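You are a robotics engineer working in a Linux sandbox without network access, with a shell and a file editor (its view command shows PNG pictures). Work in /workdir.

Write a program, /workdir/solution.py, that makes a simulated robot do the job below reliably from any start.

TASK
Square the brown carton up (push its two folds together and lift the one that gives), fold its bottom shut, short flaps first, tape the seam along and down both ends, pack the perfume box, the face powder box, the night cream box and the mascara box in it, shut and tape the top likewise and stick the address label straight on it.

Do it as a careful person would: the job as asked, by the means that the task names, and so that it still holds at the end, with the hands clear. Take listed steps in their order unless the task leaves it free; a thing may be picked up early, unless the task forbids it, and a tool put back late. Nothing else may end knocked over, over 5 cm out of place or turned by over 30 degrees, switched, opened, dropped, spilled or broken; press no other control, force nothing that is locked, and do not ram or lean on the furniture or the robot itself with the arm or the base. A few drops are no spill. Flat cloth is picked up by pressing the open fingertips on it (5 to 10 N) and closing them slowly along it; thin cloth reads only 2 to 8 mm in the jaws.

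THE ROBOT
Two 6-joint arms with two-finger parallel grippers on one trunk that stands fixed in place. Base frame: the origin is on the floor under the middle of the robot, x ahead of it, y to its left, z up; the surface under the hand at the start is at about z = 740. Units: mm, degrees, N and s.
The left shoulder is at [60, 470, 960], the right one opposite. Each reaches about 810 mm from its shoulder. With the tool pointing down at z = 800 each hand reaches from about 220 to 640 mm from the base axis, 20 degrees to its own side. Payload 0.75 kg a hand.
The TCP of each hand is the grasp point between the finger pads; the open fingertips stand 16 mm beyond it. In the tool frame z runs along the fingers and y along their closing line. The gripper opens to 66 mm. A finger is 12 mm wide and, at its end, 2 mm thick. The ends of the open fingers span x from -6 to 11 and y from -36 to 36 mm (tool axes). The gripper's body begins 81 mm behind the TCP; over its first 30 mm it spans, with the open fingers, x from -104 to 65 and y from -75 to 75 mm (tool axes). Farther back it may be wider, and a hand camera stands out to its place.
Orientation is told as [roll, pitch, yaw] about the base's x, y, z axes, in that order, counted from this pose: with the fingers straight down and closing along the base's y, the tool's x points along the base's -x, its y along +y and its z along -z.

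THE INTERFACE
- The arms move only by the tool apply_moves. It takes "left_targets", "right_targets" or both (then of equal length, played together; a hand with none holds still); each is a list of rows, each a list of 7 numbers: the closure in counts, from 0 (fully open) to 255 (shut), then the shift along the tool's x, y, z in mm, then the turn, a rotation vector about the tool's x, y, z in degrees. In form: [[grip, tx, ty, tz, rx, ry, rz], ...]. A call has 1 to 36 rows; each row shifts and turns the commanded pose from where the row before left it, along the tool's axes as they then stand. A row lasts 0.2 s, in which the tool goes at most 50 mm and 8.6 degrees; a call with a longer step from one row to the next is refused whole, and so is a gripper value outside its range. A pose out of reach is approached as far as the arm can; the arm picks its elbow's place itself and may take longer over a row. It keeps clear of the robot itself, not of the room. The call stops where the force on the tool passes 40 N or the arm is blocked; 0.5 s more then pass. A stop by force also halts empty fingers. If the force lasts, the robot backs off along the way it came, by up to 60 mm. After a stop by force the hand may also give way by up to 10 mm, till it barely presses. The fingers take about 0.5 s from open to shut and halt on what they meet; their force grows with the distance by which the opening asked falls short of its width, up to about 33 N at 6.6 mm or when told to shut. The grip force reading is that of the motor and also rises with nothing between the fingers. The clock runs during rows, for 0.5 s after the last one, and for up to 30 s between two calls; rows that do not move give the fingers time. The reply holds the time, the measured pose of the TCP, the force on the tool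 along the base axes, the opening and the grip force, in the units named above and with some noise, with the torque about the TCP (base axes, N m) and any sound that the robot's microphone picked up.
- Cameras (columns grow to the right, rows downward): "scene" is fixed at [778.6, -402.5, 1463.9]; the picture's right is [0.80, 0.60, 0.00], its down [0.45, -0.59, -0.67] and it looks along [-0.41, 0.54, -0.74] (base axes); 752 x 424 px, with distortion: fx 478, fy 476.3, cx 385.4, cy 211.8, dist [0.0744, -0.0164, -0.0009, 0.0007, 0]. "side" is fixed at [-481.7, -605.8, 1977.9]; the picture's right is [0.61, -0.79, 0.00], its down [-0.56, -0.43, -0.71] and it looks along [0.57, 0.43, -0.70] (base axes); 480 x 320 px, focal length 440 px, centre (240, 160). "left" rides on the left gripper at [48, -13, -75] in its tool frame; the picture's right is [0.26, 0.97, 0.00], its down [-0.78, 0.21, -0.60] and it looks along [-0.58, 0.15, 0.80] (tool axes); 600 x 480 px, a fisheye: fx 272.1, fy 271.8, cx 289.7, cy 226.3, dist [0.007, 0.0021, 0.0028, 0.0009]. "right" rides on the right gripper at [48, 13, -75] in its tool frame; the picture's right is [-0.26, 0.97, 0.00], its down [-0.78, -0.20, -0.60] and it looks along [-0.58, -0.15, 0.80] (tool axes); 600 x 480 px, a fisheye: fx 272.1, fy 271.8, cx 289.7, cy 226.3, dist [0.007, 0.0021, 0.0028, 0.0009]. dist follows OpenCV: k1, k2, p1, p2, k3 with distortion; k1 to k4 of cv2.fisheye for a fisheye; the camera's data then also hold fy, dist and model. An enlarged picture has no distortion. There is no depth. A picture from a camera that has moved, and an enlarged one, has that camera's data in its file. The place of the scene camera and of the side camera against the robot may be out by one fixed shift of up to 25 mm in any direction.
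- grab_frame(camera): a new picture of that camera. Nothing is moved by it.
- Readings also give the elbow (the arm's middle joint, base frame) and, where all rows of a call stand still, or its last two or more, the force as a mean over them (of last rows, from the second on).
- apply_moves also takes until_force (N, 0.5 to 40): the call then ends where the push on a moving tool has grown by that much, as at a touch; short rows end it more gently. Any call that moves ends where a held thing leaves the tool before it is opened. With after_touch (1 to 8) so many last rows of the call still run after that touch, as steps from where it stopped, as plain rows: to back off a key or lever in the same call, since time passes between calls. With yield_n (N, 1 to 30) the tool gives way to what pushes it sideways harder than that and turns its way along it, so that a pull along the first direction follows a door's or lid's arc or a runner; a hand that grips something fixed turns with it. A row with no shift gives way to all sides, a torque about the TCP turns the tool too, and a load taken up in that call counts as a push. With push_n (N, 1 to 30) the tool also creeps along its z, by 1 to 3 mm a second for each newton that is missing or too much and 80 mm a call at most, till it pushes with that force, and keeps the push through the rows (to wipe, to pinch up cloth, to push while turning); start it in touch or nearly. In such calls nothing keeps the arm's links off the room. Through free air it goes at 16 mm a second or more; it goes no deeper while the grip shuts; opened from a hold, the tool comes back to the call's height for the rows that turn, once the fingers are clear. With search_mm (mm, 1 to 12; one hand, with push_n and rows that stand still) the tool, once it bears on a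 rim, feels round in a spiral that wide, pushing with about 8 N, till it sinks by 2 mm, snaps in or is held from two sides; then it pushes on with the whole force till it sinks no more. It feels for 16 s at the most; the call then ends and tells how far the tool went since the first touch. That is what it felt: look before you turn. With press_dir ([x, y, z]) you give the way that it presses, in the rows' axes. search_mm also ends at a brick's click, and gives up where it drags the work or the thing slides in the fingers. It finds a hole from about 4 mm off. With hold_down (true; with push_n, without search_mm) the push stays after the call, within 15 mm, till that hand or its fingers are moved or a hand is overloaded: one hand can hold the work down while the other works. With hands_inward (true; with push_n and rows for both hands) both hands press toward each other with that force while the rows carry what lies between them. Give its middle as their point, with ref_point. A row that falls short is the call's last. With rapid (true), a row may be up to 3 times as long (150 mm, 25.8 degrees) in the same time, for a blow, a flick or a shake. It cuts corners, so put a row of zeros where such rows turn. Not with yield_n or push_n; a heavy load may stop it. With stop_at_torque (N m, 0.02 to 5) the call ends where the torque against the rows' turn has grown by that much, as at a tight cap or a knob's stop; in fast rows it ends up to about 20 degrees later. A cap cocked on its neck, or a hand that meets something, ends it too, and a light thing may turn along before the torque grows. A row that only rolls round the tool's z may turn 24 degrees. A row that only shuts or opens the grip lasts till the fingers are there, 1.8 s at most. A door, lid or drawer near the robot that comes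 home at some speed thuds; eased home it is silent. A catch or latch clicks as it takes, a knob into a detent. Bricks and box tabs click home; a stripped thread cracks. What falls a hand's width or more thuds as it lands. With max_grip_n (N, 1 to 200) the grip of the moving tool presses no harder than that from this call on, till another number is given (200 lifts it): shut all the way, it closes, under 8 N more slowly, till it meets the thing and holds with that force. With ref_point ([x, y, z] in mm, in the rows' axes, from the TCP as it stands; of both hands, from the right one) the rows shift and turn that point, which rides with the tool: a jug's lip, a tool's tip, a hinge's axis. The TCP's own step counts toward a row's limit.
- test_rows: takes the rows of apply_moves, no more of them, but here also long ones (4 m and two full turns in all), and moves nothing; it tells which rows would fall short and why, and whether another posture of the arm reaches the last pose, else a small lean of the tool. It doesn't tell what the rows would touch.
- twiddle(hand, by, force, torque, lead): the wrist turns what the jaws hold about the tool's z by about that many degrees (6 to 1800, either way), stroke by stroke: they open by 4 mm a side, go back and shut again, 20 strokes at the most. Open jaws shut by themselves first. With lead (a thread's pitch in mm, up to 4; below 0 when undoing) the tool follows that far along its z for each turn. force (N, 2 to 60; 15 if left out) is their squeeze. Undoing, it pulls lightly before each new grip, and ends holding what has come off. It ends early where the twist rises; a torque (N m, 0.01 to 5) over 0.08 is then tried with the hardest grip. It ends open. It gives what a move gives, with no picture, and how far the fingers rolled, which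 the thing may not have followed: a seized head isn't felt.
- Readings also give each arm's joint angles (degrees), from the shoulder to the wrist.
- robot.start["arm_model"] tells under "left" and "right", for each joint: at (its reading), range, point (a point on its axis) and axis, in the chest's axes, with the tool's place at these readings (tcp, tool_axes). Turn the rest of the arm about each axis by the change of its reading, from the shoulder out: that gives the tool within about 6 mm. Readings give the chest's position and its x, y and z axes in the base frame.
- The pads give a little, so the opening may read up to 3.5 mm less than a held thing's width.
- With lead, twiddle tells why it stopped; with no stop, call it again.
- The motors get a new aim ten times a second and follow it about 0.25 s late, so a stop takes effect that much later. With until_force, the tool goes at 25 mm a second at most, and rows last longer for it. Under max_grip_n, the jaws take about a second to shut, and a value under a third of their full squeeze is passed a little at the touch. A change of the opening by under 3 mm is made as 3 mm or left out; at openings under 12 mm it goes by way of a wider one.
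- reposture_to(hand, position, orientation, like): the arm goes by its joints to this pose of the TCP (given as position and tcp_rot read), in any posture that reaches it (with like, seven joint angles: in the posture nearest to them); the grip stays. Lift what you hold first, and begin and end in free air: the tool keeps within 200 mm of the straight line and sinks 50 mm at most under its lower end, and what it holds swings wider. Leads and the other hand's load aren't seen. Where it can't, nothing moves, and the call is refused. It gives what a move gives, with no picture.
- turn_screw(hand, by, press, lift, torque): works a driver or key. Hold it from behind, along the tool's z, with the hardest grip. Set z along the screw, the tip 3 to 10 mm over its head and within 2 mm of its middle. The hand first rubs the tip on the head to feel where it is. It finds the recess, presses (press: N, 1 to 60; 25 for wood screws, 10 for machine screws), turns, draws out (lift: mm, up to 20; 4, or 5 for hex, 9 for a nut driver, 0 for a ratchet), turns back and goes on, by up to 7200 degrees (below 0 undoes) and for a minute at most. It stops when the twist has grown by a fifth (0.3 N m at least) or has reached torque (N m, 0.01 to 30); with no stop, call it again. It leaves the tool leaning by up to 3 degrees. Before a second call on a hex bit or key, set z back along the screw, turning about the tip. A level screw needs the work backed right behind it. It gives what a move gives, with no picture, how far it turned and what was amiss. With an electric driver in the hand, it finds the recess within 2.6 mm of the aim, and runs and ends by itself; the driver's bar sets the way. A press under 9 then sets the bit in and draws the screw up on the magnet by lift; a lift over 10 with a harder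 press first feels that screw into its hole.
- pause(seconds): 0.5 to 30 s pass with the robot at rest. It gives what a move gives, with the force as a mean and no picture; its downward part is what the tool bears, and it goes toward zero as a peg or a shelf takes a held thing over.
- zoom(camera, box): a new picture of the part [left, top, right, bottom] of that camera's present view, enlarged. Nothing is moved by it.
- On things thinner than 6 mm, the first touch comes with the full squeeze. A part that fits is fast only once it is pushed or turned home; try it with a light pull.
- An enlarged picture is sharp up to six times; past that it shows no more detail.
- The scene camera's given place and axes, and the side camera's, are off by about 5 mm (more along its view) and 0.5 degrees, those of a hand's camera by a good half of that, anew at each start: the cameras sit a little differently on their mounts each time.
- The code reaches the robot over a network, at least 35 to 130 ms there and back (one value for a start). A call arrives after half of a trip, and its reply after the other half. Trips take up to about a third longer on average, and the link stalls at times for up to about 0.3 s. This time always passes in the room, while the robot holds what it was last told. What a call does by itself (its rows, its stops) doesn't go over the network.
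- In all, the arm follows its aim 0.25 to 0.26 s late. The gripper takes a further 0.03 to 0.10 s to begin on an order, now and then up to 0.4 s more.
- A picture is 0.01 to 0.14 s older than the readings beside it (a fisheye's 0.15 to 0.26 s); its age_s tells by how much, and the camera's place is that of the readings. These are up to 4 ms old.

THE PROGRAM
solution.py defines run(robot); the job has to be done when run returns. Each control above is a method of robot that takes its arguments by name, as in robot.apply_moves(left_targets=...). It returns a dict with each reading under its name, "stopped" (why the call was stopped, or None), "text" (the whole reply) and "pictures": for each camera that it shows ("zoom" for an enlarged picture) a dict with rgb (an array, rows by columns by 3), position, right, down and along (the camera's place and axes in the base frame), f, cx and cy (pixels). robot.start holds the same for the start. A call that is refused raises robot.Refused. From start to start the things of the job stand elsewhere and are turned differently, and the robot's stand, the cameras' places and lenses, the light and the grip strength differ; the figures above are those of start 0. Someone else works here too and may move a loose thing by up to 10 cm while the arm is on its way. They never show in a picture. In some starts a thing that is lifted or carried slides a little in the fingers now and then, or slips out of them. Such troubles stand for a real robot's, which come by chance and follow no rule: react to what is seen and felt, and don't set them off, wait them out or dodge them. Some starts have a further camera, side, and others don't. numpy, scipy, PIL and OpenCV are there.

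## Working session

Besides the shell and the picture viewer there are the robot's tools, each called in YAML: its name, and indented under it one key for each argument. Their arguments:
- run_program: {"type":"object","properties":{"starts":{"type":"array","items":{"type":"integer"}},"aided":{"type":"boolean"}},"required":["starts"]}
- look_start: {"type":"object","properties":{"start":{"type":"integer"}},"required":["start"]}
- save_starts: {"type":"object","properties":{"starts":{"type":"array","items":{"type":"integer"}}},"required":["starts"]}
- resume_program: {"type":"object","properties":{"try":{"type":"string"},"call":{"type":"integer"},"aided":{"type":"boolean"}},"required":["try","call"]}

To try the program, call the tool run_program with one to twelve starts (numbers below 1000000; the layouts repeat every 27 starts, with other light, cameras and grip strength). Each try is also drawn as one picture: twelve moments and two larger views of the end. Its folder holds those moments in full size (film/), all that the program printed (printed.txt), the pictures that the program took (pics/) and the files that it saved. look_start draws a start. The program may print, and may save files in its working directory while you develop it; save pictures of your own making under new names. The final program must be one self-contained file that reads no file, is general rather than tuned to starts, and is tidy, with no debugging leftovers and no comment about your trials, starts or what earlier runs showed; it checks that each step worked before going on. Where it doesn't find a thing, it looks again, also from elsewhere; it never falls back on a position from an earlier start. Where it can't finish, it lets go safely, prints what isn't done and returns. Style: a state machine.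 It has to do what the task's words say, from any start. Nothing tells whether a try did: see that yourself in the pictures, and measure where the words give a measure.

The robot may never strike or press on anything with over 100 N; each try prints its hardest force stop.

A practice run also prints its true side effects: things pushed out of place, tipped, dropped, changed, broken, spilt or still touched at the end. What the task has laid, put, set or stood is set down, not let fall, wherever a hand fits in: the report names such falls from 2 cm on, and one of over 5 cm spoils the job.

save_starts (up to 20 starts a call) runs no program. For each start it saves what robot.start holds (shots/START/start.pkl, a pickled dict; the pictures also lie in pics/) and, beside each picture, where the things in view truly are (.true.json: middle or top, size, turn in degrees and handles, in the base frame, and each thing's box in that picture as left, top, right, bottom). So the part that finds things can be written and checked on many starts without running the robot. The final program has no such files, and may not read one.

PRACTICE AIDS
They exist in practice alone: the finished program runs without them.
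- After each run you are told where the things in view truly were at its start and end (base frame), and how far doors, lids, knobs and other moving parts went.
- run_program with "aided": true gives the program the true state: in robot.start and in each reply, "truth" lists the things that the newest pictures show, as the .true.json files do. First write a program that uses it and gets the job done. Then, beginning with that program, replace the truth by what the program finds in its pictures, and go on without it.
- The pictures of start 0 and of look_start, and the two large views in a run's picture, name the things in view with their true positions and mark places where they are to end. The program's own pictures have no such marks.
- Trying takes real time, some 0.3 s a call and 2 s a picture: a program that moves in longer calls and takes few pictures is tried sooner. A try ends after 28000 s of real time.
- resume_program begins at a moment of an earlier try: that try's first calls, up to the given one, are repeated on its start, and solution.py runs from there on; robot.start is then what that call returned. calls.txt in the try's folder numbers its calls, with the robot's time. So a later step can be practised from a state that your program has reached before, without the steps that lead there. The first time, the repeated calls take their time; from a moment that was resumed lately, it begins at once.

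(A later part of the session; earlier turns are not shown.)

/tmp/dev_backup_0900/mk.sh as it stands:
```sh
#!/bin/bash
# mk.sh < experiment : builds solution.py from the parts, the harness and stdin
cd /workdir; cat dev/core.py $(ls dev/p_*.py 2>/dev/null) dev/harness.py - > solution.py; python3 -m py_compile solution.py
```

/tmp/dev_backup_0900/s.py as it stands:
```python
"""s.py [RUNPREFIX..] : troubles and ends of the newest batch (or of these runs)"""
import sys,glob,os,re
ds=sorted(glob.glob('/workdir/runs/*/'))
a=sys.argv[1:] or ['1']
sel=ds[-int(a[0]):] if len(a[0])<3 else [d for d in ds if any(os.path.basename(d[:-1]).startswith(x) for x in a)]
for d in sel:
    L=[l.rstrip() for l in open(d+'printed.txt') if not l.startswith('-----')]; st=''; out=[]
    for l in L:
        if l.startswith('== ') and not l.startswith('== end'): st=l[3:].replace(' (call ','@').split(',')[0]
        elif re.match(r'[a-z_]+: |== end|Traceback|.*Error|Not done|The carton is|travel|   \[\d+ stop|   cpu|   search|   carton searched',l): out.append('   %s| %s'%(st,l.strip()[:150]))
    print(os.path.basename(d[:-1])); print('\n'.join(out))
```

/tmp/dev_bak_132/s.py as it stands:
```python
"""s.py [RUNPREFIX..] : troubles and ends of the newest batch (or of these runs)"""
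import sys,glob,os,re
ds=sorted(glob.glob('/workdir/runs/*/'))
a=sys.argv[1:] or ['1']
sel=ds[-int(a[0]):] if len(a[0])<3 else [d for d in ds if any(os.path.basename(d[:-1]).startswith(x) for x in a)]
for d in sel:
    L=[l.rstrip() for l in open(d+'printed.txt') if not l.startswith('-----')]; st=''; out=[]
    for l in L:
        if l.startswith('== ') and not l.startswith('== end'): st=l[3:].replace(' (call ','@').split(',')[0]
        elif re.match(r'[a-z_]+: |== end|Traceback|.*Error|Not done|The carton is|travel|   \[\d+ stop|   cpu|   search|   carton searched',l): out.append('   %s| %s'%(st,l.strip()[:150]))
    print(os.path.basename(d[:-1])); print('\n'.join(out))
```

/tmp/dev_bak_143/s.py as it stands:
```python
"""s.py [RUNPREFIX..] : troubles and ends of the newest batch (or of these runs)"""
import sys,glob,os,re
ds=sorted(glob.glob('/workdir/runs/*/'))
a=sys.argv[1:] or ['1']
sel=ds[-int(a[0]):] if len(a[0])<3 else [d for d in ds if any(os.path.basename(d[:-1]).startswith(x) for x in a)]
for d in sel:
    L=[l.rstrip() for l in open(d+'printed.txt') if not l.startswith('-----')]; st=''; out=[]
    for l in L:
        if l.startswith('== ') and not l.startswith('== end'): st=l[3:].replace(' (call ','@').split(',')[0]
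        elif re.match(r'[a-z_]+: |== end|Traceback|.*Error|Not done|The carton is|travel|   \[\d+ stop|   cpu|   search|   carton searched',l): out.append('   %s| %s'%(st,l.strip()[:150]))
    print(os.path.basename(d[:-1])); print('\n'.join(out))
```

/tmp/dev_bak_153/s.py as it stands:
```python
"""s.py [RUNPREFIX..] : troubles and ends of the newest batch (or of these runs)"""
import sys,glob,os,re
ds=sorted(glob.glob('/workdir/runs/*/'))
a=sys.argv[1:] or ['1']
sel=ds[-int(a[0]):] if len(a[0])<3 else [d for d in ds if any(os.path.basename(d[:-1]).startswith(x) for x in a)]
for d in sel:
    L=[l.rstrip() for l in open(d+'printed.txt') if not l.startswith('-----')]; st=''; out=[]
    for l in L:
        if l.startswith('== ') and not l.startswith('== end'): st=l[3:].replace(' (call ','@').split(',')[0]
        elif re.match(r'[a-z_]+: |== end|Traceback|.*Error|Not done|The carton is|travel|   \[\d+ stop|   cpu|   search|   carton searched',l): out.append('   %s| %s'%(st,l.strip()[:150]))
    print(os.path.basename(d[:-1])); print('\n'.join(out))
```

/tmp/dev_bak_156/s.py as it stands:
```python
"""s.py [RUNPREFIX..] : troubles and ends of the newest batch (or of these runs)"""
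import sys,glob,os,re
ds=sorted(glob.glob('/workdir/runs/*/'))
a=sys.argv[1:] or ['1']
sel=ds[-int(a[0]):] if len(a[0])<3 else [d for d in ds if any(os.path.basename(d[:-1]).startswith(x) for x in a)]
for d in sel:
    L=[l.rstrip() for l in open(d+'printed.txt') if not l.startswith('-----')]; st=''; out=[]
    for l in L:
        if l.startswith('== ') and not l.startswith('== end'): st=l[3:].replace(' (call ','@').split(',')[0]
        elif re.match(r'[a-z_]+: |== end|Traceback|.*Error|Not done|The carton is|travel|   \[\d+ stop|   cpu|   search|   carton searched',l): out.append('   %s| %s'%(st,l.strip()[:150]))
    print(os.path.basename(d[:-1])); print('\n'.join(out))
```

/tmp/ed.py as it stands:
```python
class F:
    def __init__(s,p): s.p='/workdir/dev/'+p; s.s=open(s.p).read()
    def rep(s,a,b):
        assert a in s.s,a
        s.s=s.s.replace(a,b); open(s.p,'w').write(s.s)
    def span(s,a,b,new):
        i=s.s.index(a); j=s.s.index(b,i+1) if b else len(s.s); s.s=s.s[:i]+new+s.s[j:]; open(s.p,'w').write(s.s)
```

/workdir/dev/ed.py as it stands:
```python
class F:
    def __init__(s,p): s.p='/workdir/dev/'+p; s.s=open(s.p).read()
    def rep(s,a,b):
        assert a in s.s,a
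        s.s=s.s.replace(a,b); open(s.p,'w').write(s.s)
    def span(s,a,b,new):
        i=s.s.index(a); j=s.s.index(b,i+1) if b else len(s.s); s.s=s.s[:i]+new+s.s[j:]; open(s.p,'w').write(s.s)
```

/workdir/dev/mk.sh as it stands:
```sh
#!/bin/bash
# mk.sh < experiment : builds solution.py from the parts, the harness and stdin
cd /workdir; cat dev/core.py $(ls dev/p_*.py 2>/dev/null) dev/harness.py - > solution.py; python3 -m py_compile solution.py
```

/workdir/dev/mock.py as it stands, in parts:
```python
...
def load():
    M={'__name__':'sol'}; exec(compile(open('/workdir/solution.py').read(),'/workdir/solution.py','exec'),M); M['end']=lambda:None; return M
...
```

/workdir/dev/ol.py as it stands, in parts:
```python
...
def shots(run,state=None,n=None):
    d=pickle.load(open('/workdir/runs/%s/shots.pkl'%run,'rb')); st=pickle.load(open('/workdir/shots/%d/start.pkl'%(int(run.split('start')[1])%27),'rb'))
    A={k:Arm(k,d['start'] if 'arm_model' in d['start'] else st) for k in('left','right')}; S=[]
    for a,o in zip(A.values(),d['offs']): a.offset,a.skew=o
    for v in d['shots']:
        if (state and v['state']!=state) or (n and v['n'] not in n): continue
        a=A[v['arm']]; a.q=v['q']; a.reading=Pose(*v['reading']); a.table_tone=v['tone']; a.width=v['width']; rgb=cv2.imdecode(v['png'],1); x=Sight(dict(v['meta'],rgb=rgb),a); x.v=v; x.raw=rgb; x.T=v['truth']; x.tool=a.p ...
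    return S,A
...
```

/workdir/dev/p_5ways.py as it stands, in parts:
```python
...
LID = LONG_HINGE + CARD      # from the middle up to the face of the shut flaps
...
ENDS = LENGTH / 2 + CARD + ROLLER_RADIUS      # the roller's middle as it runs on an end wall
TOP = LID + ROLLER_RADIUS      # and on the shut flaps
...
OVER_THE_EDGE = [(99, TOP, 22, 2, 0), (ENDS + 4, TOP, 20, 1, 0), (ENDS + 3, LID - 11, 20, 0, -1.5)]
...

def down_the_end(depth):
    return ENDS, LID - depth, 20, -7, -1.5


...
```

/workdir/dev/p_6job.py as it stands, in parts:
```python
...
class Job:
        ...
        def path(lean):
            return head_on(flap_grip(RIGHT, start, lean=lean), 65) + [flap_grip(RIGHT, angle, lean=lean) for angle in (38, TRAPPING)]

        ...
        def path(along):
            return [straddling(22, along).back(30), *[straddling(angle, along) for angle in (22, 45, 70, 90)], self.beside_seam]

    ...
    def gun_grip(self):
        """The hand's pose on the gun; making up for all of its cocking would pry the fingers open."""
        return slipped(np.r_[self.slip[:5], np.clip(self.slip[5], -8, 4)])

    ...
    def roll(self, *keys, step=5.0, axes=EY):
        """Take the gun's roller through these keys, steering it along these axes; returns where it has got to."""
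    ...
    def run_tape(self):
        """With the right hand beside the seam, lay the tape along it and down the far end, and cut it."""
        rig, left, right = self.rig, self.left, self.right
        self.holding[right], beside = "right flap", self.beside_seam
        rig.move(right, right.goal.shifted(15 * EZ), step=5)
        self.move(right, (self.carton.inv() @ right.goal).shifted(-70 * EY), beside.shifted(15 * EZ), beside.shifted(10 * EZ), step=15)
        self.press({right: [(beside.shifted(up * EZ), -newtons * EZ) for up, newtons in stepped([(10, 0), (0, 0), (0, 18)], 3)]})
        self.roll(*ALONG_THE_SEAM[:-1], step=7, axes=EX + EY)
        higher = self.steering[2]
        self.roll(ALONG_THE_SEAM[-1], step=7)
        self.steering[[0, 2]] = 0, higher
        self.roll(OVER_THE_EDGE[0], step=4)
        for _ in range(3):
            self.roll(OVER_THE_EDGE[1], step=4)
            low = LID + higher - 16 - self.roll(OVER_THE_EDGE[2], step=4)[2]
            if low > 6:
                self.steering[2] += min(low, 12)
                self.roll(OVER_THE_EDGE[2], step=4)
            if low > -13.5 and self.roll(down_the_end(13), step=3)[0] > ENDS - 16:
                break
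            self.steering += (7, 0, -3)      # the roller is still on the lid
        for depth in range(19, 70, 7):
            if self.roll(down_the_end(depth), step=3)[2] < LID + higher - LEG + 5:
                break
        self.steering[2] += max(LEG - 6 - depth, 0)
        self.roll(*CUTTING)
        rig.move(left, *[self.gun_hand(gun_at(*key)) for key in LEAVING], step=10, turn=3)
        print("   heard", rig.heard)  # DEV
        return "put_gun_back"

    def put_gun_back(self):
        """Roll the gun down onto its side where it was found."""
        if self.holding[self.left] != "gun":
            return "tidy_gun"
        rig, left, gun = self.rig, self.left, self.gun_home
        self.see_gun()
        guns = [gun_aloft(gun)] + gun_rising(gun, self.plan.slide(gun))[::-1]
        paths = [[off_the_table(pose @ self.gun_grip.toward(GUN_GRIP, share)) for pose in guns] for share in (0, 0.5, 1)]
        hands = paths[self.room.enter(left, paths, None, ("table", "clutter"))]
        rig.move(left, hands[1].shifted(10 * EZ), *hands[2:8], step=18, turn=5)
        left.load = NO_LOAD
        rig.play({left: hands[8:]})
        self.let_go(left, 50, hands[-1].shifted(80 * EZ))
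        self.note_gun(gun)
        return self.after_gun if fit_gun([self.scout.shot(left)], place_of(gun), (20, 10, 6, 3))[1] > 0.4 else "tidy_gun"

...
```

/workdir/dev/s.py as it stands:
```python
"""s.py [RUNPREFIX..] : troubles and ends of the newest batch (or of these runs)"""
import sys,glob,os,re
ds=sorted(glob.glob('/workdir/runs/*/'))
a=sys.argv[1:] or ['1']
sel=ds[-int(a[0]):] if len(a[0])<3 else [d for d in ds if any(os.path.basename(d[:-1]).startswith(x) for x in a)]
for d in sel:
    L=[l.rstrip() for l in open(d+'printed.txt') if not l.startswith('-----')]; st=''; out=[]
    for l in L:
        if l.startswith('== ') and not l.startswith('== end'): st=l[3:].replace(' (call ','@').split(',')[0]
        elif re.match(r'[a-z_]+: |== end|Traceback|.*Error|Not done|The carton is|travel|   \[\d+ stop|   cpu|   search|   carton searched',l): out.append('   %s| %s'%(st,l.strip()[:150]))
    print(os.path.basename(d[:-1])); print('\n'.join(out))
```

```bash
cd /workdir; python3 dev/s.py 156 | cut -c1-400; for r in runs/156_*; do echo $r; grep "   tape " $r/printed.txt; done; grep -B3 -A6 "stop:" runs/156_start254/printed.txt | cut -c1-260
```

```text
156_start1004
   find_things@85| cpu 21
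   clear@86| clear: the perfume box is not in the left hand
   search_box@101| search perfume box [342. 223.  29.] 0.13 [315. 218.  82.] 0.50 [0. 0. 0.] 0.00 [302. 178. 123.] 0.10
   clear@131| clear: the perfume box is not in the left hand
   search_box@145| search perfume box [315. 215.  91.] 0.89 [315. 215.  84.] 0.56 [320. 206. 110.] 0.66 [323. 215.  94.] 0.52
   clear@196| [204 stop: stopped in row 4 (right hand): the held thing left the tool; the comma]
   clear@196| clear: stopped in row 4 (right hand): the held thing left the tool; the commanded pose is now the measured one
   search_box@210| search face powder box [ 314. -309.   73.] 0.98 [ 301. -304.   74.] 0.41 [ 314. -305.  106.] 0.59 [ 311. -317.   16.] 0.54
   shut_lid@991| shut_lid: no free way for the right arm
   shut_lid@991| cpu 34
   finish@1295| == end at done (call 1296, 2206 s) 0 to do
156_start1006
   finish@1185| == end at done (call 1186, 1922 s) 0 to do
156_start1014
   clear@113| clear: the perfume box is not in the left hand
   search_box@124| search perfume box [431. 288.  32.] 0.96 [428. 293.  33.] 0.56 [426. 281.  70.] 0.43 [433. 276.   4.] 0.56
   search_box@164| search mascara box [ 648. -153.  159.] 0.94 [ 648. -153.  159.] 0.94 [ 645. -145.  164.] 0.51 [ 643. -152.  170.] 0.74
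   search_box@186| search mascara box [ 564. -153.  162.] 0.67 [ 563. -153.  162.] 0.84 [ 565. -150.  188.] 0.42 [ 565. -145.  193.] 0.31
   finish@1278| == end at done (call 1279, 2116 s) 0 to do
156_start1054
   find_things@86| cpu 15
   finish@1199| == end at done (call 1200, 2010 s) 0 to do
156_start1056
   find_things@85| cpu 18
   search_box@95| search mascara box [555. -85. 143.] 0.92 [554. -85. 142.] 0.98 [686.  68.  67.] 0.27 [686.  67.  87.] 0.43
   search_box@116| search mascara box [544. -97. 137.] 0.74 [544. -98. 137.] 0.78 [672. -58.  92.] 0.10 [671. -61.  87.] 0.09
   search_box@139| search mascara box [ 501. -103.  137.] 0.66 [ 501. -103.  137.] 0.70 [502. -94. 178.] 0.26 [502. -94. 179.] 0.25
   pack@728| pack: the night cream box is not in the left hand
   search_box@743| search night cream box [399. 369.  16.] 0.95 [396. 369. 130.] 0.48
   finish@1211| == end at done (call 1212, 2071 s) 0 to do
156_start203
   find_things@87| cpu 16
   pack@690| [700 stop: stopped in row 4 (left hand): the held thing left the tool; the comman]
   pack@690| pack: stopped in row 4 (left hand): the held thing left the tool; the commanded pose is now the measured one
   search_box@707| search face powder box [324. 568.  71.] 0.98 [311. 574.  72.] 0.38
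   finish@1196| == end at done (call 1197, 2053 s) 0 to do
156_start234
   clear@108| clear: the face powder box is not in the right hand
   search_box@122| search face powder box [ 462. -154.   24.] 0.93 [ 453. -171.  -63.] 0.24 [ 460. -152.   14.] 0.76 [ 452. -158.   16.] 0.53
   check_tape@571| check_tape: the tape does not run all the way
   check_tape@765| check_tape: the tape does not run all the way
   start_tape@858| start_tape: the tape has not caught
   check_tape@1541| check_tape: the tape does not run all the way
   check_tape@1736| check_tape: the tape does not run all the way
   finish@2052| == end at done (call 2053, 3298 s) 2 to do
156_start254
   find_things@87| cpu 18
   pack@658| [684 stop: stopped in row 4 (left hand): the force on the tool passed its limit a]
   pack@658| pack: stopped in row 4 (left hand): the force on the tool passed its limit at 42 N (the readings are from after the stop); the commanded pose is now t
   search_box@689| search perfume box [368. 215.  98.] 0.35 [384. 237.  17.] 0.45
   pack@701| pack: the perfume box is not in the left hand
   search_box@728| search perfume box [382. 234.   9.] 0.94 [384. 235.  18.] 0.52
   finish@1302| == end at done (call 1303, 2146 s) 0 to do
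runs/156_start1004
   tape 18 18 23 22 71 72 74 74 74 73 72 71 75 74 75 81 32 31 30 29
   tape 16 15 13 13 74 77 77 77 74 74 75 74 75 75 74 93 31 31 31 30
runs/156_start1006
   tape 63 60 63 62 77 76 75 75 76 76 76 76 77 76 76 83 32 29 30 31
   tape 72 72 73 75 65 65 66 68 69 71 75 76 76 77 76 82 31 31 30 29
runs/156_start1014
   tape 71 70 72 77 71 73 73 71 71 73 72 75 71 74 74 75 32 32 30 30
   tape 28 29 28 36 63 63 63 61 61 64 66 68 70 70 75 78 31 30 29 29
runs/156_start1054
   tape 22 26 28 30 74 72 71 72 72 72 71 71 72 72 72 80 36 34 32 32
   tape 14 14 13 13 62 64 67 67 68 69 70 72 74 73 73 86 31 29 30 30
runs/156_start1056
   tape 13 14 14 16 72 71 70 70 70 70 71 71 72 72 73 74 35 33 31 30
   tape 14 13 14 15 59 58 57 60 63 65 68 70 71 72 73 75 33 32 31 31
runs/156_start203
   tape 66 63 66 66 63 65 66 70 69 70 72 72 72 71 73 79 37 34 31 31
   tape 69 73 72 76 59 62 63 67 68 69 70 73 73 73 73 85 34 33 32 33
runs/156_start234
   tape 3 0 10 64 72 72 71 72 72 73 71 71 70 72 71 72 2 1 1 0
   tape 59 58 61 61 75 70 71 73 73 70 71 70 71 74 72 74 0 32 33 33
   tape 44 47 50 49 74 72 72 73 73 71 71 71 72 73 73 73 0 32 33 33
   tape 47 49 47 49 61 61 64 65 65 69 72 72 72 72 72 78 1 2 1 1
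   tape 47 47 50 53 62 60 61 64 66 68 71 71 72 72 71 78 36 6 2 8
   tape 49 46 49 51 62 60 62 66 66 69 71 70 71 71 71 78 39 7 0 10
runs/156_start254
   tape 77 77 77 79 60 61 64 66 67 69 70 71 70 71 71 76 36 35 33 33
   tape 69 72 76 77 57 59 62 65 68 69 70 71 71 71 71 80 33 32 32 31
  true-seen [-355.7   98.7 -787.4] [  0.    0.  -22.3] ft=-38
   enter left 1 [  34.    6.  124.   -0.   50. -139.] [  34.   20.  127.   -0.   33. -139.] 17
   box perfume box [-0.7  0.2 -0.4] 0.95
   [684 stop: stopped in row 4 (left hand): the force on the tool passed its limit a]
pack: stopped in row 4 (left hand): the force on the tool passed its limit at 42 N (the readings are from after the stop); the commanded pose is now the measured one
  T  [365.  46. 788.] hd 23.0 up 1.00 bb=90 fb=90 ft=-38 lb=90 lw=90 rb=90 rt=0 rw=90
== back_off (call 687, 1169 s)
== search_box (call 689, 1172 s)
   search perfume box [368. 215.  98.] 0.35 [384. 237.  17.] 0.45
== pack (call 701, 1196 s)
```

```bash
cd /workdir; grep -v "^---" runs/156_start234/printed.txt | grep "aimed\|G (-116 38 80 7\|G (-82\|G (95\|G (120\|G (116 [0-9]* 20\|   tape \|^[a-z_]*:\|heard" | cut -c1-140 | head -70
```

```text
clear: the face powder box is not in the right hand
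   aimed [-0.5 -0.   1.1  0.  -4.7  0.1] 2
  G (-116 38 80 7 3) seen (-114 -7 43 78) true (-109 -8 42 77) F 2.3 1.1 w 22.6 slip (0 3 -8 9) 90 rip
  G (-82 62 80 2 -6) seen (-80 2 64 80) true (-78 -1 60 79) F 1.6 -6.0 w 19.5 slip (-1 5 -9 0) 93 rip
  G (95 62 24 2 -6) seen (90 1 63 23) true (92 -3 60 23) F 0.5 -4.9 w 21.1 slip (-1 6 -11 6) 91 rip
  G (120 62 20 1 0) seen (128 3 53 24) true (128 -5 50 23) F -0.1 0.6 w 19.5 slip (-2 6 -10 -1) 91
  G (120 39 20 0 -2) seen (124 -1 31 22) true (124 -7 29 22) F -1.1 -0.7 w 19.5 slip (-2 6 -10 -1) 89
  G (116 37 20 -7 -2) seen (119 5 20 25) true (124 2 11 27) F -5.4 -1.0 w 21.3 slip (-1 6 -7 -6) 90
  G (116 31 20 -7 -2) seen (121 0 12 26) true (122 -9 8 26) F -6.4 -0.4 w 22.4 slip (-1 6 -6 -9) 86
  G (116 24 20 -7 -2) seen (122 -1 1 26) true (122 -10 0 26) F -6.2 0.1 w 23.4 slip (-1 6 -7 -13) 89 snap, rip
  G (116 5 20 -2 0) seen (123 -1 3 26) true (122 -9 3 24) F -1.1 0.0 w 23.4 slip (0 5 -6 -13) 88
   heard Counter({'rip': 14, 'heard': 13, 'snap': 2})
   tape 3 0 10 64 72 72 71 72 72 73 71 71 70 72 71 72 2 1 1 0
check_tape: the tape does not run all the way
   aimed [ 0.3  0.1  3.2 -0.1 -7.9 -0.3] 2
  G (-116 38 80 7 3) seen (-112 -4 36 78) true (-109 -7 31 77) F 2.7 3.7 w 22.6 slip (0 6 -17 10) 83 rip
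  G (-82 62 80 2 -6) seen (-76 4 68 81) true (-67 0 61 82) F 1.2 -6.6 w 19.0 slip (0 7 -18 2) 81 rip
  G (95 62 24 2 -6) seen (91 0 63 23) true (93 -6 60 22) F 0.4 -4.2 w 20.8 slip (1 7 -9 7) 91 rip
  G (120 62 20 1 0) seen (131 1 53 24) true (130 -6 53 23) F -0.6 0.3 w 19.0 slip (1 7 -7 -2) 88
  G (120 39 20 0 -2) seen (121 10 29 22) true (122 0 26 21) F -0.4 0.2 w 19.2 slip (1 7 -4 -2) 89
  G (116 37 20 -7 -2) seen (120 -5 14 26) true (123 -15 9 27) F -5.1 -0.2 w 21.3 slip (1 8 -5 -7) 89
  G (116 31 20 -7 -2) seen (121 -6 9 27) true (122 -13 6 27) F -5.4 -0.3 w 23.4 slip (2 8 -6 -13) 88 snap, rip
  G (116 5 20 -2 0) seen (123 0 8 26) true (123 -9 7 25) F -0.9 0.5 w 23.4 slip (2 8 -6 -13) 91
   heard Counter({'rip': 14, 'heard': 13, 'snap': 2})
   tape 59 58 61 61 75 70 71 73 73 70 71 70 71 74 72 74 0 32 33 33
check_tape: the tape does not run all the way
   aimed [ 0.4 -0.   3.1 -0.1 -9.3 -3.2] 2
  G (-116 38 80 7 3) seen (-102 -7 42 81) true (-111 -11 37 76) F 2.1 1.4 w 21.3 slip (1 4 -18 3) 59
  G (-82 62 80 2 -6) seen (-76 3 66 81) true (-64 -2 61 82) F 0.8 -6.3 w 19.0 slip (1 7 -21 3) 70
start_tape: the tape has not caught
   aimed [  0.1  -0.    5.2   0.  -10.9  -2.9] 2
  G (-116 38 80 7 3) seen (-112 -6 41 79) true (-109 -10 35 78) F 2.0 1.5 w 22.1 slip (0 10 -21 10) 73 rip
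  G (-82 62 80 2 -6) seen (-77 1 68 81) true (-73 -3 61 80) F 1.0 -6.8 w 18.7 slip (0 10 -21 0) 85 rip
  G (95 62 24 2 -6) seen (87 1 63 23) true (87 -5 61 23) F 0.1 -4.1 w 20.8 slip (1 9 -9 7) 89 rip
  G (120 62 20 1 0) seen (131 -6 59 24) true (132 -13 53 24) F -1.1 -0.5 w 18.7 slip (1 9 -7 0) 91
  G (120 39 20 0 -2) seen (125 -3 35 23) true (124 -9 31 23) F -1.3 -1.3 w 18.7 slip (1 9 -7 -1) 89
  G (116 37 20 -7 -2) seen (122 10 12 29) true (123 5 6 29) F -5.0 -0.5 w 21.3 slip (1 8 -4 -7) 88
  G (116 31 20 -7 -2) seen (122 -3 6 26) true (123 -10 0 27) F -5.8 0.3 w 23.4 slip (2 9 -4 -12) 88 snap, rip
  G (116 5 20 -2 0) seen (124 1 6 27) true (123 -6 4 27) F -1.1 0.6 w 23.4 slip (2 8 -4 -14) 91
   heard Counter({'heard': 13, 'rip': 13, 'snap': 2})
   tape 44 47 50 49 74 72 72 73 73 71 71 71 72 73 73 73 0 32 33 33
   aimed [ 0.4  0.   3.6 -0.1 -7.1 -1.2] 2
  G (-116 38 80 7 3) seen (-112 -6 40 78) true (-110 -9 34 77) F 2.4 1.9 w 22.6 slip (0 6 -16 10) 81 rip
  G (-82 62 80 2 -6) seen (-74 2 68 81) true (-62 1 60 82) F 0.5 -6.8 w 19.0 slip (0 9 -19 3) 88
  G (95 62 24 2 -6) seen (90 3 63 23) true (91 -2 60 23) F -0.4 -4.6 w 20.5 slip (0 8 -10 6) 89 rip
  G (120 62 20 1 0) seen (132 0 54 25) true (132 -9 52 24) F -1.2 0.2 w 19.0 slip (1 7 -7 -2) 91
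  G (120 39 20 0 -2) seen (124 -1 32 22) true (123 -10 31 21) F -1.3 -0.4 w 19.0 slip (1 7 -7 -2) 89
  G (116 37 20 -7 -2) seen (121 1 12 26) true (123 -7 6 26) F -5.2 0.1 w 21.3 slip (1 8 -7 -7) 89
  G (116 31 20 -7 -2) seen (122 -1 9 26) true (122 -9 6 26) F -6.1 -0.0 w 23.1 slip (2 9 -7 -12) 89 snap, rip
  G (116 5 20 -2 0) seen (123 -2 11 25) true (122 -10 11 25) F -1.5 0.0 w 23.1 slip (2 8 -7 -13) 89
   heard Counter({'heard': 12, 'rip': 12, 'snap': 2})
   tape 47 49 47 49 61 61 64 65 65 69 72 72 72 72 72 78 1 2 1 1
check_tape: the tape does not run all the way
   aimed [ 0.1  0.   2.9 -0.1 -5.3  0.2] 2
  G (-116 38 80 7 3) seen (-114 -7 42 78) true (-110 -10 36 76) F 2.0 1.1 w 22.9 slip (0 5 -13 11) 82 rip, rip
  G (-82 62 80 2 -6) seen (-73 3 69 82) true (-66 -1 60 82) F 0.9 -7.1 w 19.0 slip (-1 8 -16 1) 88
  G (95 62 24 2 -6) seen (91 1 62 24) true (93 -3 60 24) F -0.3 -4.9 w 20.3 slip (1 7 -5 5) 91 rip
  G (120 62 20 1 0) seen (129 2 56 23) true (131 -7 51 24) F -1.1 0.3 w 19.0 slip (1 8 -4 0) 85
  G (120 39 20 0 -2) seen (125 0 28 24) true (124 -9 30 22) F -1.0 -0.9 w 19.0 slip (1 6 -3 -2) 87
  G (116 37 20 -7 -2) seen (118 -6 8 26) true (123 -12 -1 28) F -4.4 0.5 w 22.1 slip (2 8 -5 -8) 90 rip
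  G (116 31 20 -7 -2) seen (119 -6 5 26) true (121 -13 -2 27) F -5.1 0.6 w 23.9 slip (2 8 -6 -12) 88 snap, rip
  G (116 5 20 -2 0) seen (123 -2 9 26) true (122 -9 7 26) F -0.4 -0.6 w 23.9 slip (3 8 -6 -14) 91
   heard Counter({'rip': 15, 'heard': 14, 'snap': 2})
   tape 47 47 50 53 62 60 61 64 66 68 71 71 72 72 71 78 36 6 2 8
check_tape: the tape does not run all the way
   aimed [  0.3  -0.    2.8  -0.1 -11.6  -3.2] 2
  G (-116 38 80 7 3) seen (-114 -3 42 78) true (-110 -2 35 77) F 2.7 1.6 w 21.6 slip (0 8 -22 8) 82 rip
  G (-82 62 80 2 -6) seen (-74 5 67 82) true (-63 6 60 83) F 1.0 -6.3 w 19.0 slip (0 9 -22 2) 81
  G (95 62 24 2 -6) seen (90 3 63 23) true (92 -2 59 23) F 0.4 -4.5 w 20.5 slip (0 8 -12 7) 92 rip
  G (120 62 20 1 0) seen (130 1 56 24) true (132 -6 51 25) F -0.6 -0.1 w 19.0 slip (0 9 -10 0) 83
```

```bash
cd /workdir; grep "== run_tape" runs/156_start234/printed.txt | tr '\n' ' '; for r in 254 203 1014 1004 1054 1006 1056; do echo; echo -n "$r: "; grep "G (-116 38 80 7\|G (-82\|G (116 37\|G (116 31" runs/156_start$r/printed.txt | sed 's/.*G (\([-0-9]*\) .*true ([-0-9]* [-0-9]* \([-0-9]*\) .*slip ([-0-9]* [-0-9]* \([-0-9]*\) \([-0-9]*\)) [0-9]*\(.*\)/z\2 d\3 c\4\5;/' | sed 's/rip/r/g' | tr '\n' ' '; done; python3 - <<'E'
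import sys; sys.path.insert(0,'/workdir/dev')
from ed import F
f=F('p_5ways.py')
f.rep('''def down_the_end(depth):
    return ENDS, LID - depth, 20, -7, -1.5''','''def down_the_end(depth, newtons=7.0):
    return ENDS, LID - depth, 20, -newtons, -1.5''')
f=F('p_6job.py')
f.span('''            self.roll(OVER_THE_EDGE[1], step=4)
''','''            self.steering += (7, 0, -3)''','''            if self.roll(*OVER_THE_EDGE[1:], step=4)[2] < TOP + higher - 15 and self.bear_on_end(LID + higher):
                break
''')
f.rep('''    def put_gun_back(self):''','''    def bear_on_end(self, lid):
        """Build up the push on the far end, keeping the roller high while the fingers give; tells whether it is on the wall."""
        for newtons in (4, 5.5, 7):
            along, _, height = self.roll(down_the_end(13, newtons), step=3)
            if along < ENDS - 16:
                return False
            self.steering[2] += np.clip(lid - 22 - height, 0, 12) / 2
        return True

    def put_gun_back(self):''')
f.rep('np.clip(self.slip[5], -8, 4)','np.clip(self.slip[5], -13, 4)')
E
cat > /tmp/e1.txt <<'E'
END='tip_over'
def after(j):
    global END
    if j.state=='back_off': END=j.state
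E
dev/mk.sh < /tmp/e1.txt
```

```text
== run_tape (call 500, 897 s) == run_tape (call 697, 1190 s) == run_tape (call 964, 1583 s) == run_tape (call 1473, 2433 s) == run_tape (call 1668, 2722 s) == run_tape (call 1861, 3014 s) 
254: z38 d-5 c6 r; z60 d-6 c0 r; z25 d-5 c-1 r; z21 d-4 c-2; z49 d-2 c5 r; z60 d-3 c0; z28 d-2 c0 r; z25 d-3 c-1 r; 
203: z36 d-16 c10 r, r; z61 d-16 c3 r; z22 d-7 c-5 r; z12 d-9 c-10; z41 d-9 c11 r, r; z60 d-11 c2; z20 d-1 c-2 r; z16 d0 c-4; 
1014: z41 d-4 c7 r; z61 d-5 c0 r; z24 d-4 c-1 r; z20 d-2 c-2; z39 d-15 c6 r; z60 d-15 c1 r; z21 d-10 c-1 r; z17 d-8 c0; 
1004: z42 d-4 c7 r, r; z60 d-5 c0 r; z28 d-3 c-2 r; z25 d0 c-4; z37 d-4 c8 r; z60 d-4 c-1; z25 d-2 c-1 r; z19 d-1 c-3; 
1054: z48 d-1 c6 r, r; z60 d-2 c0 r; z30 d-1 c-1 r; z24 d-1 c-1 r; z47 d-2 c5 r, r; z60 d-3 c1 r; z24 d3 c-3 r; z19 d6 c-2 r; 
1006: z42 d-1 c5 r, r; z60 d-2 c0 r; z21 d-2 c-2 r; z23 d-1 c-2; z38 d-2 c6 r, r; z60 d-2 c0 r; z23 d-2 c0 r; z18 d-2 c-1; 
1056: z38 d-15 c4 r, r; z61 d-15 c1 r; z23 d-9 c-3 r; z17 d-7 c-3; z40 d-2 c6 r, r; z60 d-3 c0 r; z21 d-3 c-1 r; z19 d-2 c-2; 
```

```bash
cd /workdir; sed -n '/    def reach_box/,/    def relay_place/p' dev/p_6job.py; sed -n '/    def pack(/,/    def see_label/p' dev/p_6job.py; sed -n 676,690p runs/156_start254/calls.txt | tr '\n' ';'; grep -B7 -A10 "no free way" runs/156_start1004/printed.txt | cut -c1-200; python3 - <<'E'
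import pickle,glob
d=pickle.load(open('/workdir/runs/156_start254/shots.pkl','rb'))
for i,s in enumerate(d['shots']):
    if 660<s['n']<745: t=s['truth'].get('perfume box'); print(i,s['n'],s['state'],s['arm'],s['reading'][0].round(),t and (t['centre'],t['yaw'],t['tilt']))
E
```

```text
    def reach_box(self, arm, box, paths, grip):
        """Go to the beginning of the best of these paths at a box and measure that anew; returns the path's number and the box."""
        but = (box.name, "table", "carton") if self.lies_flat else (box.name, "table")
        rank = self.room.enter(arm, [[box.foot @ pose for pose in path] for path in paths], grip, but)
        seen, share = box.fitted([self.scout.shot(arm)])
        print("   box", box.name, seen.place - box.place, round(share, 2))  # DEV
        if share < 0.45:
            raise Trouble("the %s is not where it was" % box.name)
        self.note_box(seen)
        return rank, seen

    def take_box(self, arm, box, grips):
        """Pick a box up with the best of these grips; returns that one's number."""
        rank, box = self.reach_box(arm, box, [head_on(grip, 90) for grip in grips], opening(box.jaws))
        hand = box.foot @ grips[rank]
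        self.rig.settle({arm: hand.back(38)})
        self.rig.move(arm, hand, step=10)
        self.rig.set_grip({arm: SHUT}, 12)
        self.check_held(arm, box)
        self.take_up(arm, box.name, hand, 50)
        return rank

    @staticmethod
    def check_held(arm, box):
        if not -6 < arm.width - box.size[1] < 3:
            raise Trouble("the %s is not in the %s hand" % (box.name, arm.name))

    def set_box(self, arm, box, grip, height=45.0):
        """Set the held box down so that it is this one."""
        hand = box.foot @ grip
        self.room.enter(arm, [from_above(hand, height)], None)
        self.rig.settle({arm: hand.shifted(0.25 * height * EZ)}, 2.0)
        self.rig.move(arm, hand.shifted(-EZ), step=5)
        self.check_held(arm, box)
        self.let_go(arm, box.size[1] + 14, hand.back(25), hand.back(25).shifted((height - 15) * EZ))
        self.note_box(box)
        self.troubles.clear()

    def relay_place(self, box, grip):
    def pack(self):
        """Put the next box into the carton."""
        name = self.sought = next((name for name in PACKING if name in self.boxes), None)
        if name is None:
            return "crease_flaps"
        box, along = self.boxes[name], PACKING[name][0]
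        if not self.piles:
            self.see_carton(self.rig.arms)
        if self.plan.packing_room(box) < -3:
            self.count_stroke("there is no room to take the " + name)
            return self.fetch(box)
        foot = self.carton @ Pose((along, 0, FLOOR + max(self.piles[along], 17 - box.size[2] / 2)))
        self.take_box(self.left, box, [packing_grip(box, turn) for turn in box.turns])
        self.set_box(self.left, box.at(place_of(foot), foot.p[2]), packing_grip(box), self.carton.p[2] + 135 - foot.p[2])
        if not self.note_packed(name, self.scout.shot(self.left)):
            raise Trouble("the %s is not in the carton" % name)
        return "pack"

    def note_packed(self, name, sight):
        """Whether the picture shows this box inside the carton; if so, it is ticked off."""
        box, inside = self.boxes[name], self.carton @ level((-85, -55), (170, 110), 4.0, 0)
        shown = sight.shows(box.colour, inside) * (sight.pick(sight.hidden, sight.project(inside)) == 0)
        print("   inside", name, round(16 * shown.sum() / box.size[0] / box.size[1], 2))  # DEV
        if 4.0 ** 2 * shown.sum() < 0.5 * box.size[0] * box.size[1]:
            return False
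        self.piles[PACKING[name][0]] += box.size[2]
        del self.boxes[name], self.room.blocks[name]
        self.tick("pack the " + name)
        return True

    # ---- the label

    def see_label(self):
676 1152.4 s grab_frame;677 1158.7 s apply_moves;678 1159.8 s pause;679 1159.8 s grab_frame;680 1161.2 s apply_moves;681 1162.0 s apply_moves;682 1162.8 s apply_moves;683 1163.5 s apply_moves;684 1165.1 s apply_moves;685 1168.2 s pause;686 1169.2 s pause;687 1169.3 s grab_frame;688 1171.2 s apply_moves;689 1172.3 s pause;690 1178.7 s apply_moves;== fold_long_flaps (call 962, 1686 s)
   enter left 0 [  18.  -12.  139.   49.   51. -103.] [  34.   15.  123.   62.   35. -107.] 93
 -28:2.0(-1,0) -20:1.5(0,-1) -11:0.9(1,-2) -3:0.7(0,-1) 4:0.6(0,-1) 13:0.4(0,0) 21:0.4(0,0) 30:0.5(0,0) 30:0.6(0,0)  R left moved [6. 1. 1.] [-1.  0.  0.] bt=62 ft=32 lt=88 lw=90 rt=88 l [ 1. -0. -0.]
 38:0.6(0,1) 46:0.7(1,1) 55:1.0(2,2) 63:1.3(1,2) 71:1.6(1,2) 80:1.9(1,2) 80:2.1(1,2)  R left moved [ 7.  1. -0.] [-0.  0. -0.] bt=38 ft=90 lt=90 lw=90 rt=90 l [ 2.  1. -0.] F[-1.  7. 11.] w0.0 r [ 2. 
  R R out moved [5. 1. 0.] [-0. -0. -0.] bt=29 ft=90 lt=90 lw=90 rt=90 l [ 2.  1. -0.] F[-0.  4. 10.] w0.0 r [-1.  2. -1.] F[ 3.  6. -3.] w18.5
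== shut_lid (call 991, 1724 s)
   enter right 0 [ 51.  46.  58.  38.  39. -54.] [ 45.  58.  55.  66.  57. -98.] 138
shut_lid: no free way for the right arm
  T  [369. 150. 787.] hd 24.5 up 1.00 bb=90 bt=29 bw=90 fb=90 ft=90 lb=90 lt=90 lw=90 rb=90 rt=90
   cpu 34
== back_off (call 993, 1755 s)
== press_left_flap (call 997, 1762 s)
   carton [363.6 146.9  25.3  90.5  28.8  90.3  50.9  90. ] 0.96 [0.2 0.2 0.2 0.2 0.4 3.  0.7 3. ]
  true-seen [2.5 3.2 1.4] [-1.4  1.  -0.4] ft=50 rt=86
   enter left 0 [ 31.  -0. 125.  49.  45. -92.] [  34.   15.  124.   62.   35. -106.] 104
== shut_lid (call 1022, 1811 s)
   enter right 0 [ 51.  46.  58.  39.  39. -55.] [ 45.  58.  55.  65.  57. -98.] 138
  R held moved [ 3.  3. -0.] [-0. -0. -0.] bt=90 ft=90 lt=90 lw=90 rt=90 l [ 1.  2. -1.] F[ 2. -4. -2.] w0.0 r [ 3. -2. -2.] F[-5. -3. 15.] w65.8
101 663 pack left [ 346.  152. 1041.] ([342.0, 295.0, 757.0], 98.0, 0)
102 666 pack left [ 245.  140. 1008.] ([342.0, 295.0, 757.0], 98.0, 0)
103 670 pack right [ 346.  -59. 1041.] ([342.0, 295.0, 757.0], 98.0, 0)
104 673 pack right [ 244.  -47. 1009.] ([342.0, 295.0, 757.0], 98.0, 0)
105 679 pack left [326. 295. 860.] ([342.0, 295.0, 757.0], 98.0, 0)
106 693 search_box left [338. 312. 939.] ([380.0, 237.0, 757.0], 99.0, 0)
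107 696 search_box left [352. 404. 905.] ([380.0, 237.0, 757.0], 99.0, 0)
108 699 search_box left [271. 237. 912.] ([380.0, 237.0, 757.0], 99.0, 0)
109 704 pack left [ 349.  155. 1040.] ([380.0, 237.0, 757.0], 99.0, 0)
110 707 pack left [ 245.  137. 1009.] ([380.0, 237.0, 757.0], 99.0, 0)
111 711 pack right [ 341.  -58. 1043.] ([380.0, 237.0, 757.0], 99.0, 0)
112 714 pack right [ 245.  -48. 1011.] ([380.0, 237.0, 757.0], 99.0, 0)
113 720 pack left [445. 258. 861.] ([380.0, 237.0, 757.0], 99.0, 0)
114 732 search_box left [379. 254. 935.] ([379.0, 236.0, 757.0], 99.0, 0)
115 735 search_box left [388. 345. 905.] ([379.0, 236.0, 757.0], 99.0, 0)
116 738 search_box left [293. 222. 912.] ([379.0, 236.0, 757.0], 99.0, 0)
117 743 pack left [ 350.  153. 1040.] ([379.0, 236.0, 757.0], 99.0, 0)
```

```bash
cd /workdir; ls; ls dev | head -80; wc -l dev/core.py dev/p_*.py; diff -r /tmp/dev_bak_156 dev 2>&1 | head -150; cat /tmp/e1.txt
```

```text
__pycache__
dev
pics
runs
shots
solution.py
start0
v
c2.py
cal1.py
cal2.py
cal3.py
calib.py
cam_old.py
cands.py
casts.py
core.py
core_old.py
cv.py
dbg.py
ed.py
edges.py
exp1.txt
final.sh
final_latest.txt
geo.py
harness.py
last.sh
layouts.py
lib0.py
m.py
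mj.sh
mk.sh
mock.py
mockjob.py
off.py
offjob.py
ol.py
ov.py
p_1cam.py
p_2room.py
p_3see.py
p_4scout.py
p_5ways.py
p_5yplan.py
p_6job.py
pack1.py
plans.py
pr.sh
pv.py
rp.sh
s.py
sl.sh
slips.py
snap.py
st.sh
std.txt
stubs.py
study1.py
sv.py
t.py
zs.sh
   427 dev/core.py
    26 dev/p_1cam.py
   196 dev/p_2room.py
   242 dev/p_3see.py
   303 dev/p_4scout.py
   353 dev/p_5ways.py
   208 dev/p_5yplan.py
  1088 dev/p_6job.py
  2843 total
diff -r /tmp/dev_bak_156/p_5ways.py dev/p_5ways.py
298,299c298,299
< def down_the_end(depth):
<     return ENDS, LID - depth, 20, -7, -1.5
---
> def down_the_end(depth, newtons=7.0):
>     return ENDS, LID - depth, 20, -newtons, -1.5
diff -r /tmp/dev_bak_156/p_6job.py dev/p_6job.py
693c693
<         return slipped(np.r_[self.slip[:5], np.clip(self.slip[5], -8, 4)])
---
>         return slipped(np.r_[self.slip[:5], np.clip(self.slip[5], -13, 4)])
786,791c786
<             self.roll(OVER_THE_EDGE[1], step=4)
<             low = LID + higher - 16 - self.roll(OVER_THE_EDGE[2], step=4)[2]
<             if low > 6:
<                 self.steering[2] += min(low, 12)
<                 self.roll(OVER_THE_EDGE[2], step=4)
<             if low > -13.5 and self.roll(down_the_end(13), step=3)[0] > ENDS - 16:
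---
>             if self.roll(*OVER_THE_EDGE[1:], step=4)[2] < TOP + higher - 15 and self.bear_on_end(LID + higher):
801a797,805
> 
>     def bear_on_end(self, lid):
>         """Build up the push on the far end, keeping the roller high while the fingers give; tells whether it is on the wall."""
>         for newtons in (4, 5.5, 7):
>             along, _, height = self.roll(down_the_end(13, newtons), step=3)
>             if along < ENDS - 16:
>                 return False
>             self.steering[2] += np.clip(lid - 22 - height, 0, 12) / 2
>         return True
END='tip_over'
def after(j):
    global END
    if j.state=='back_off': END=j.state
```

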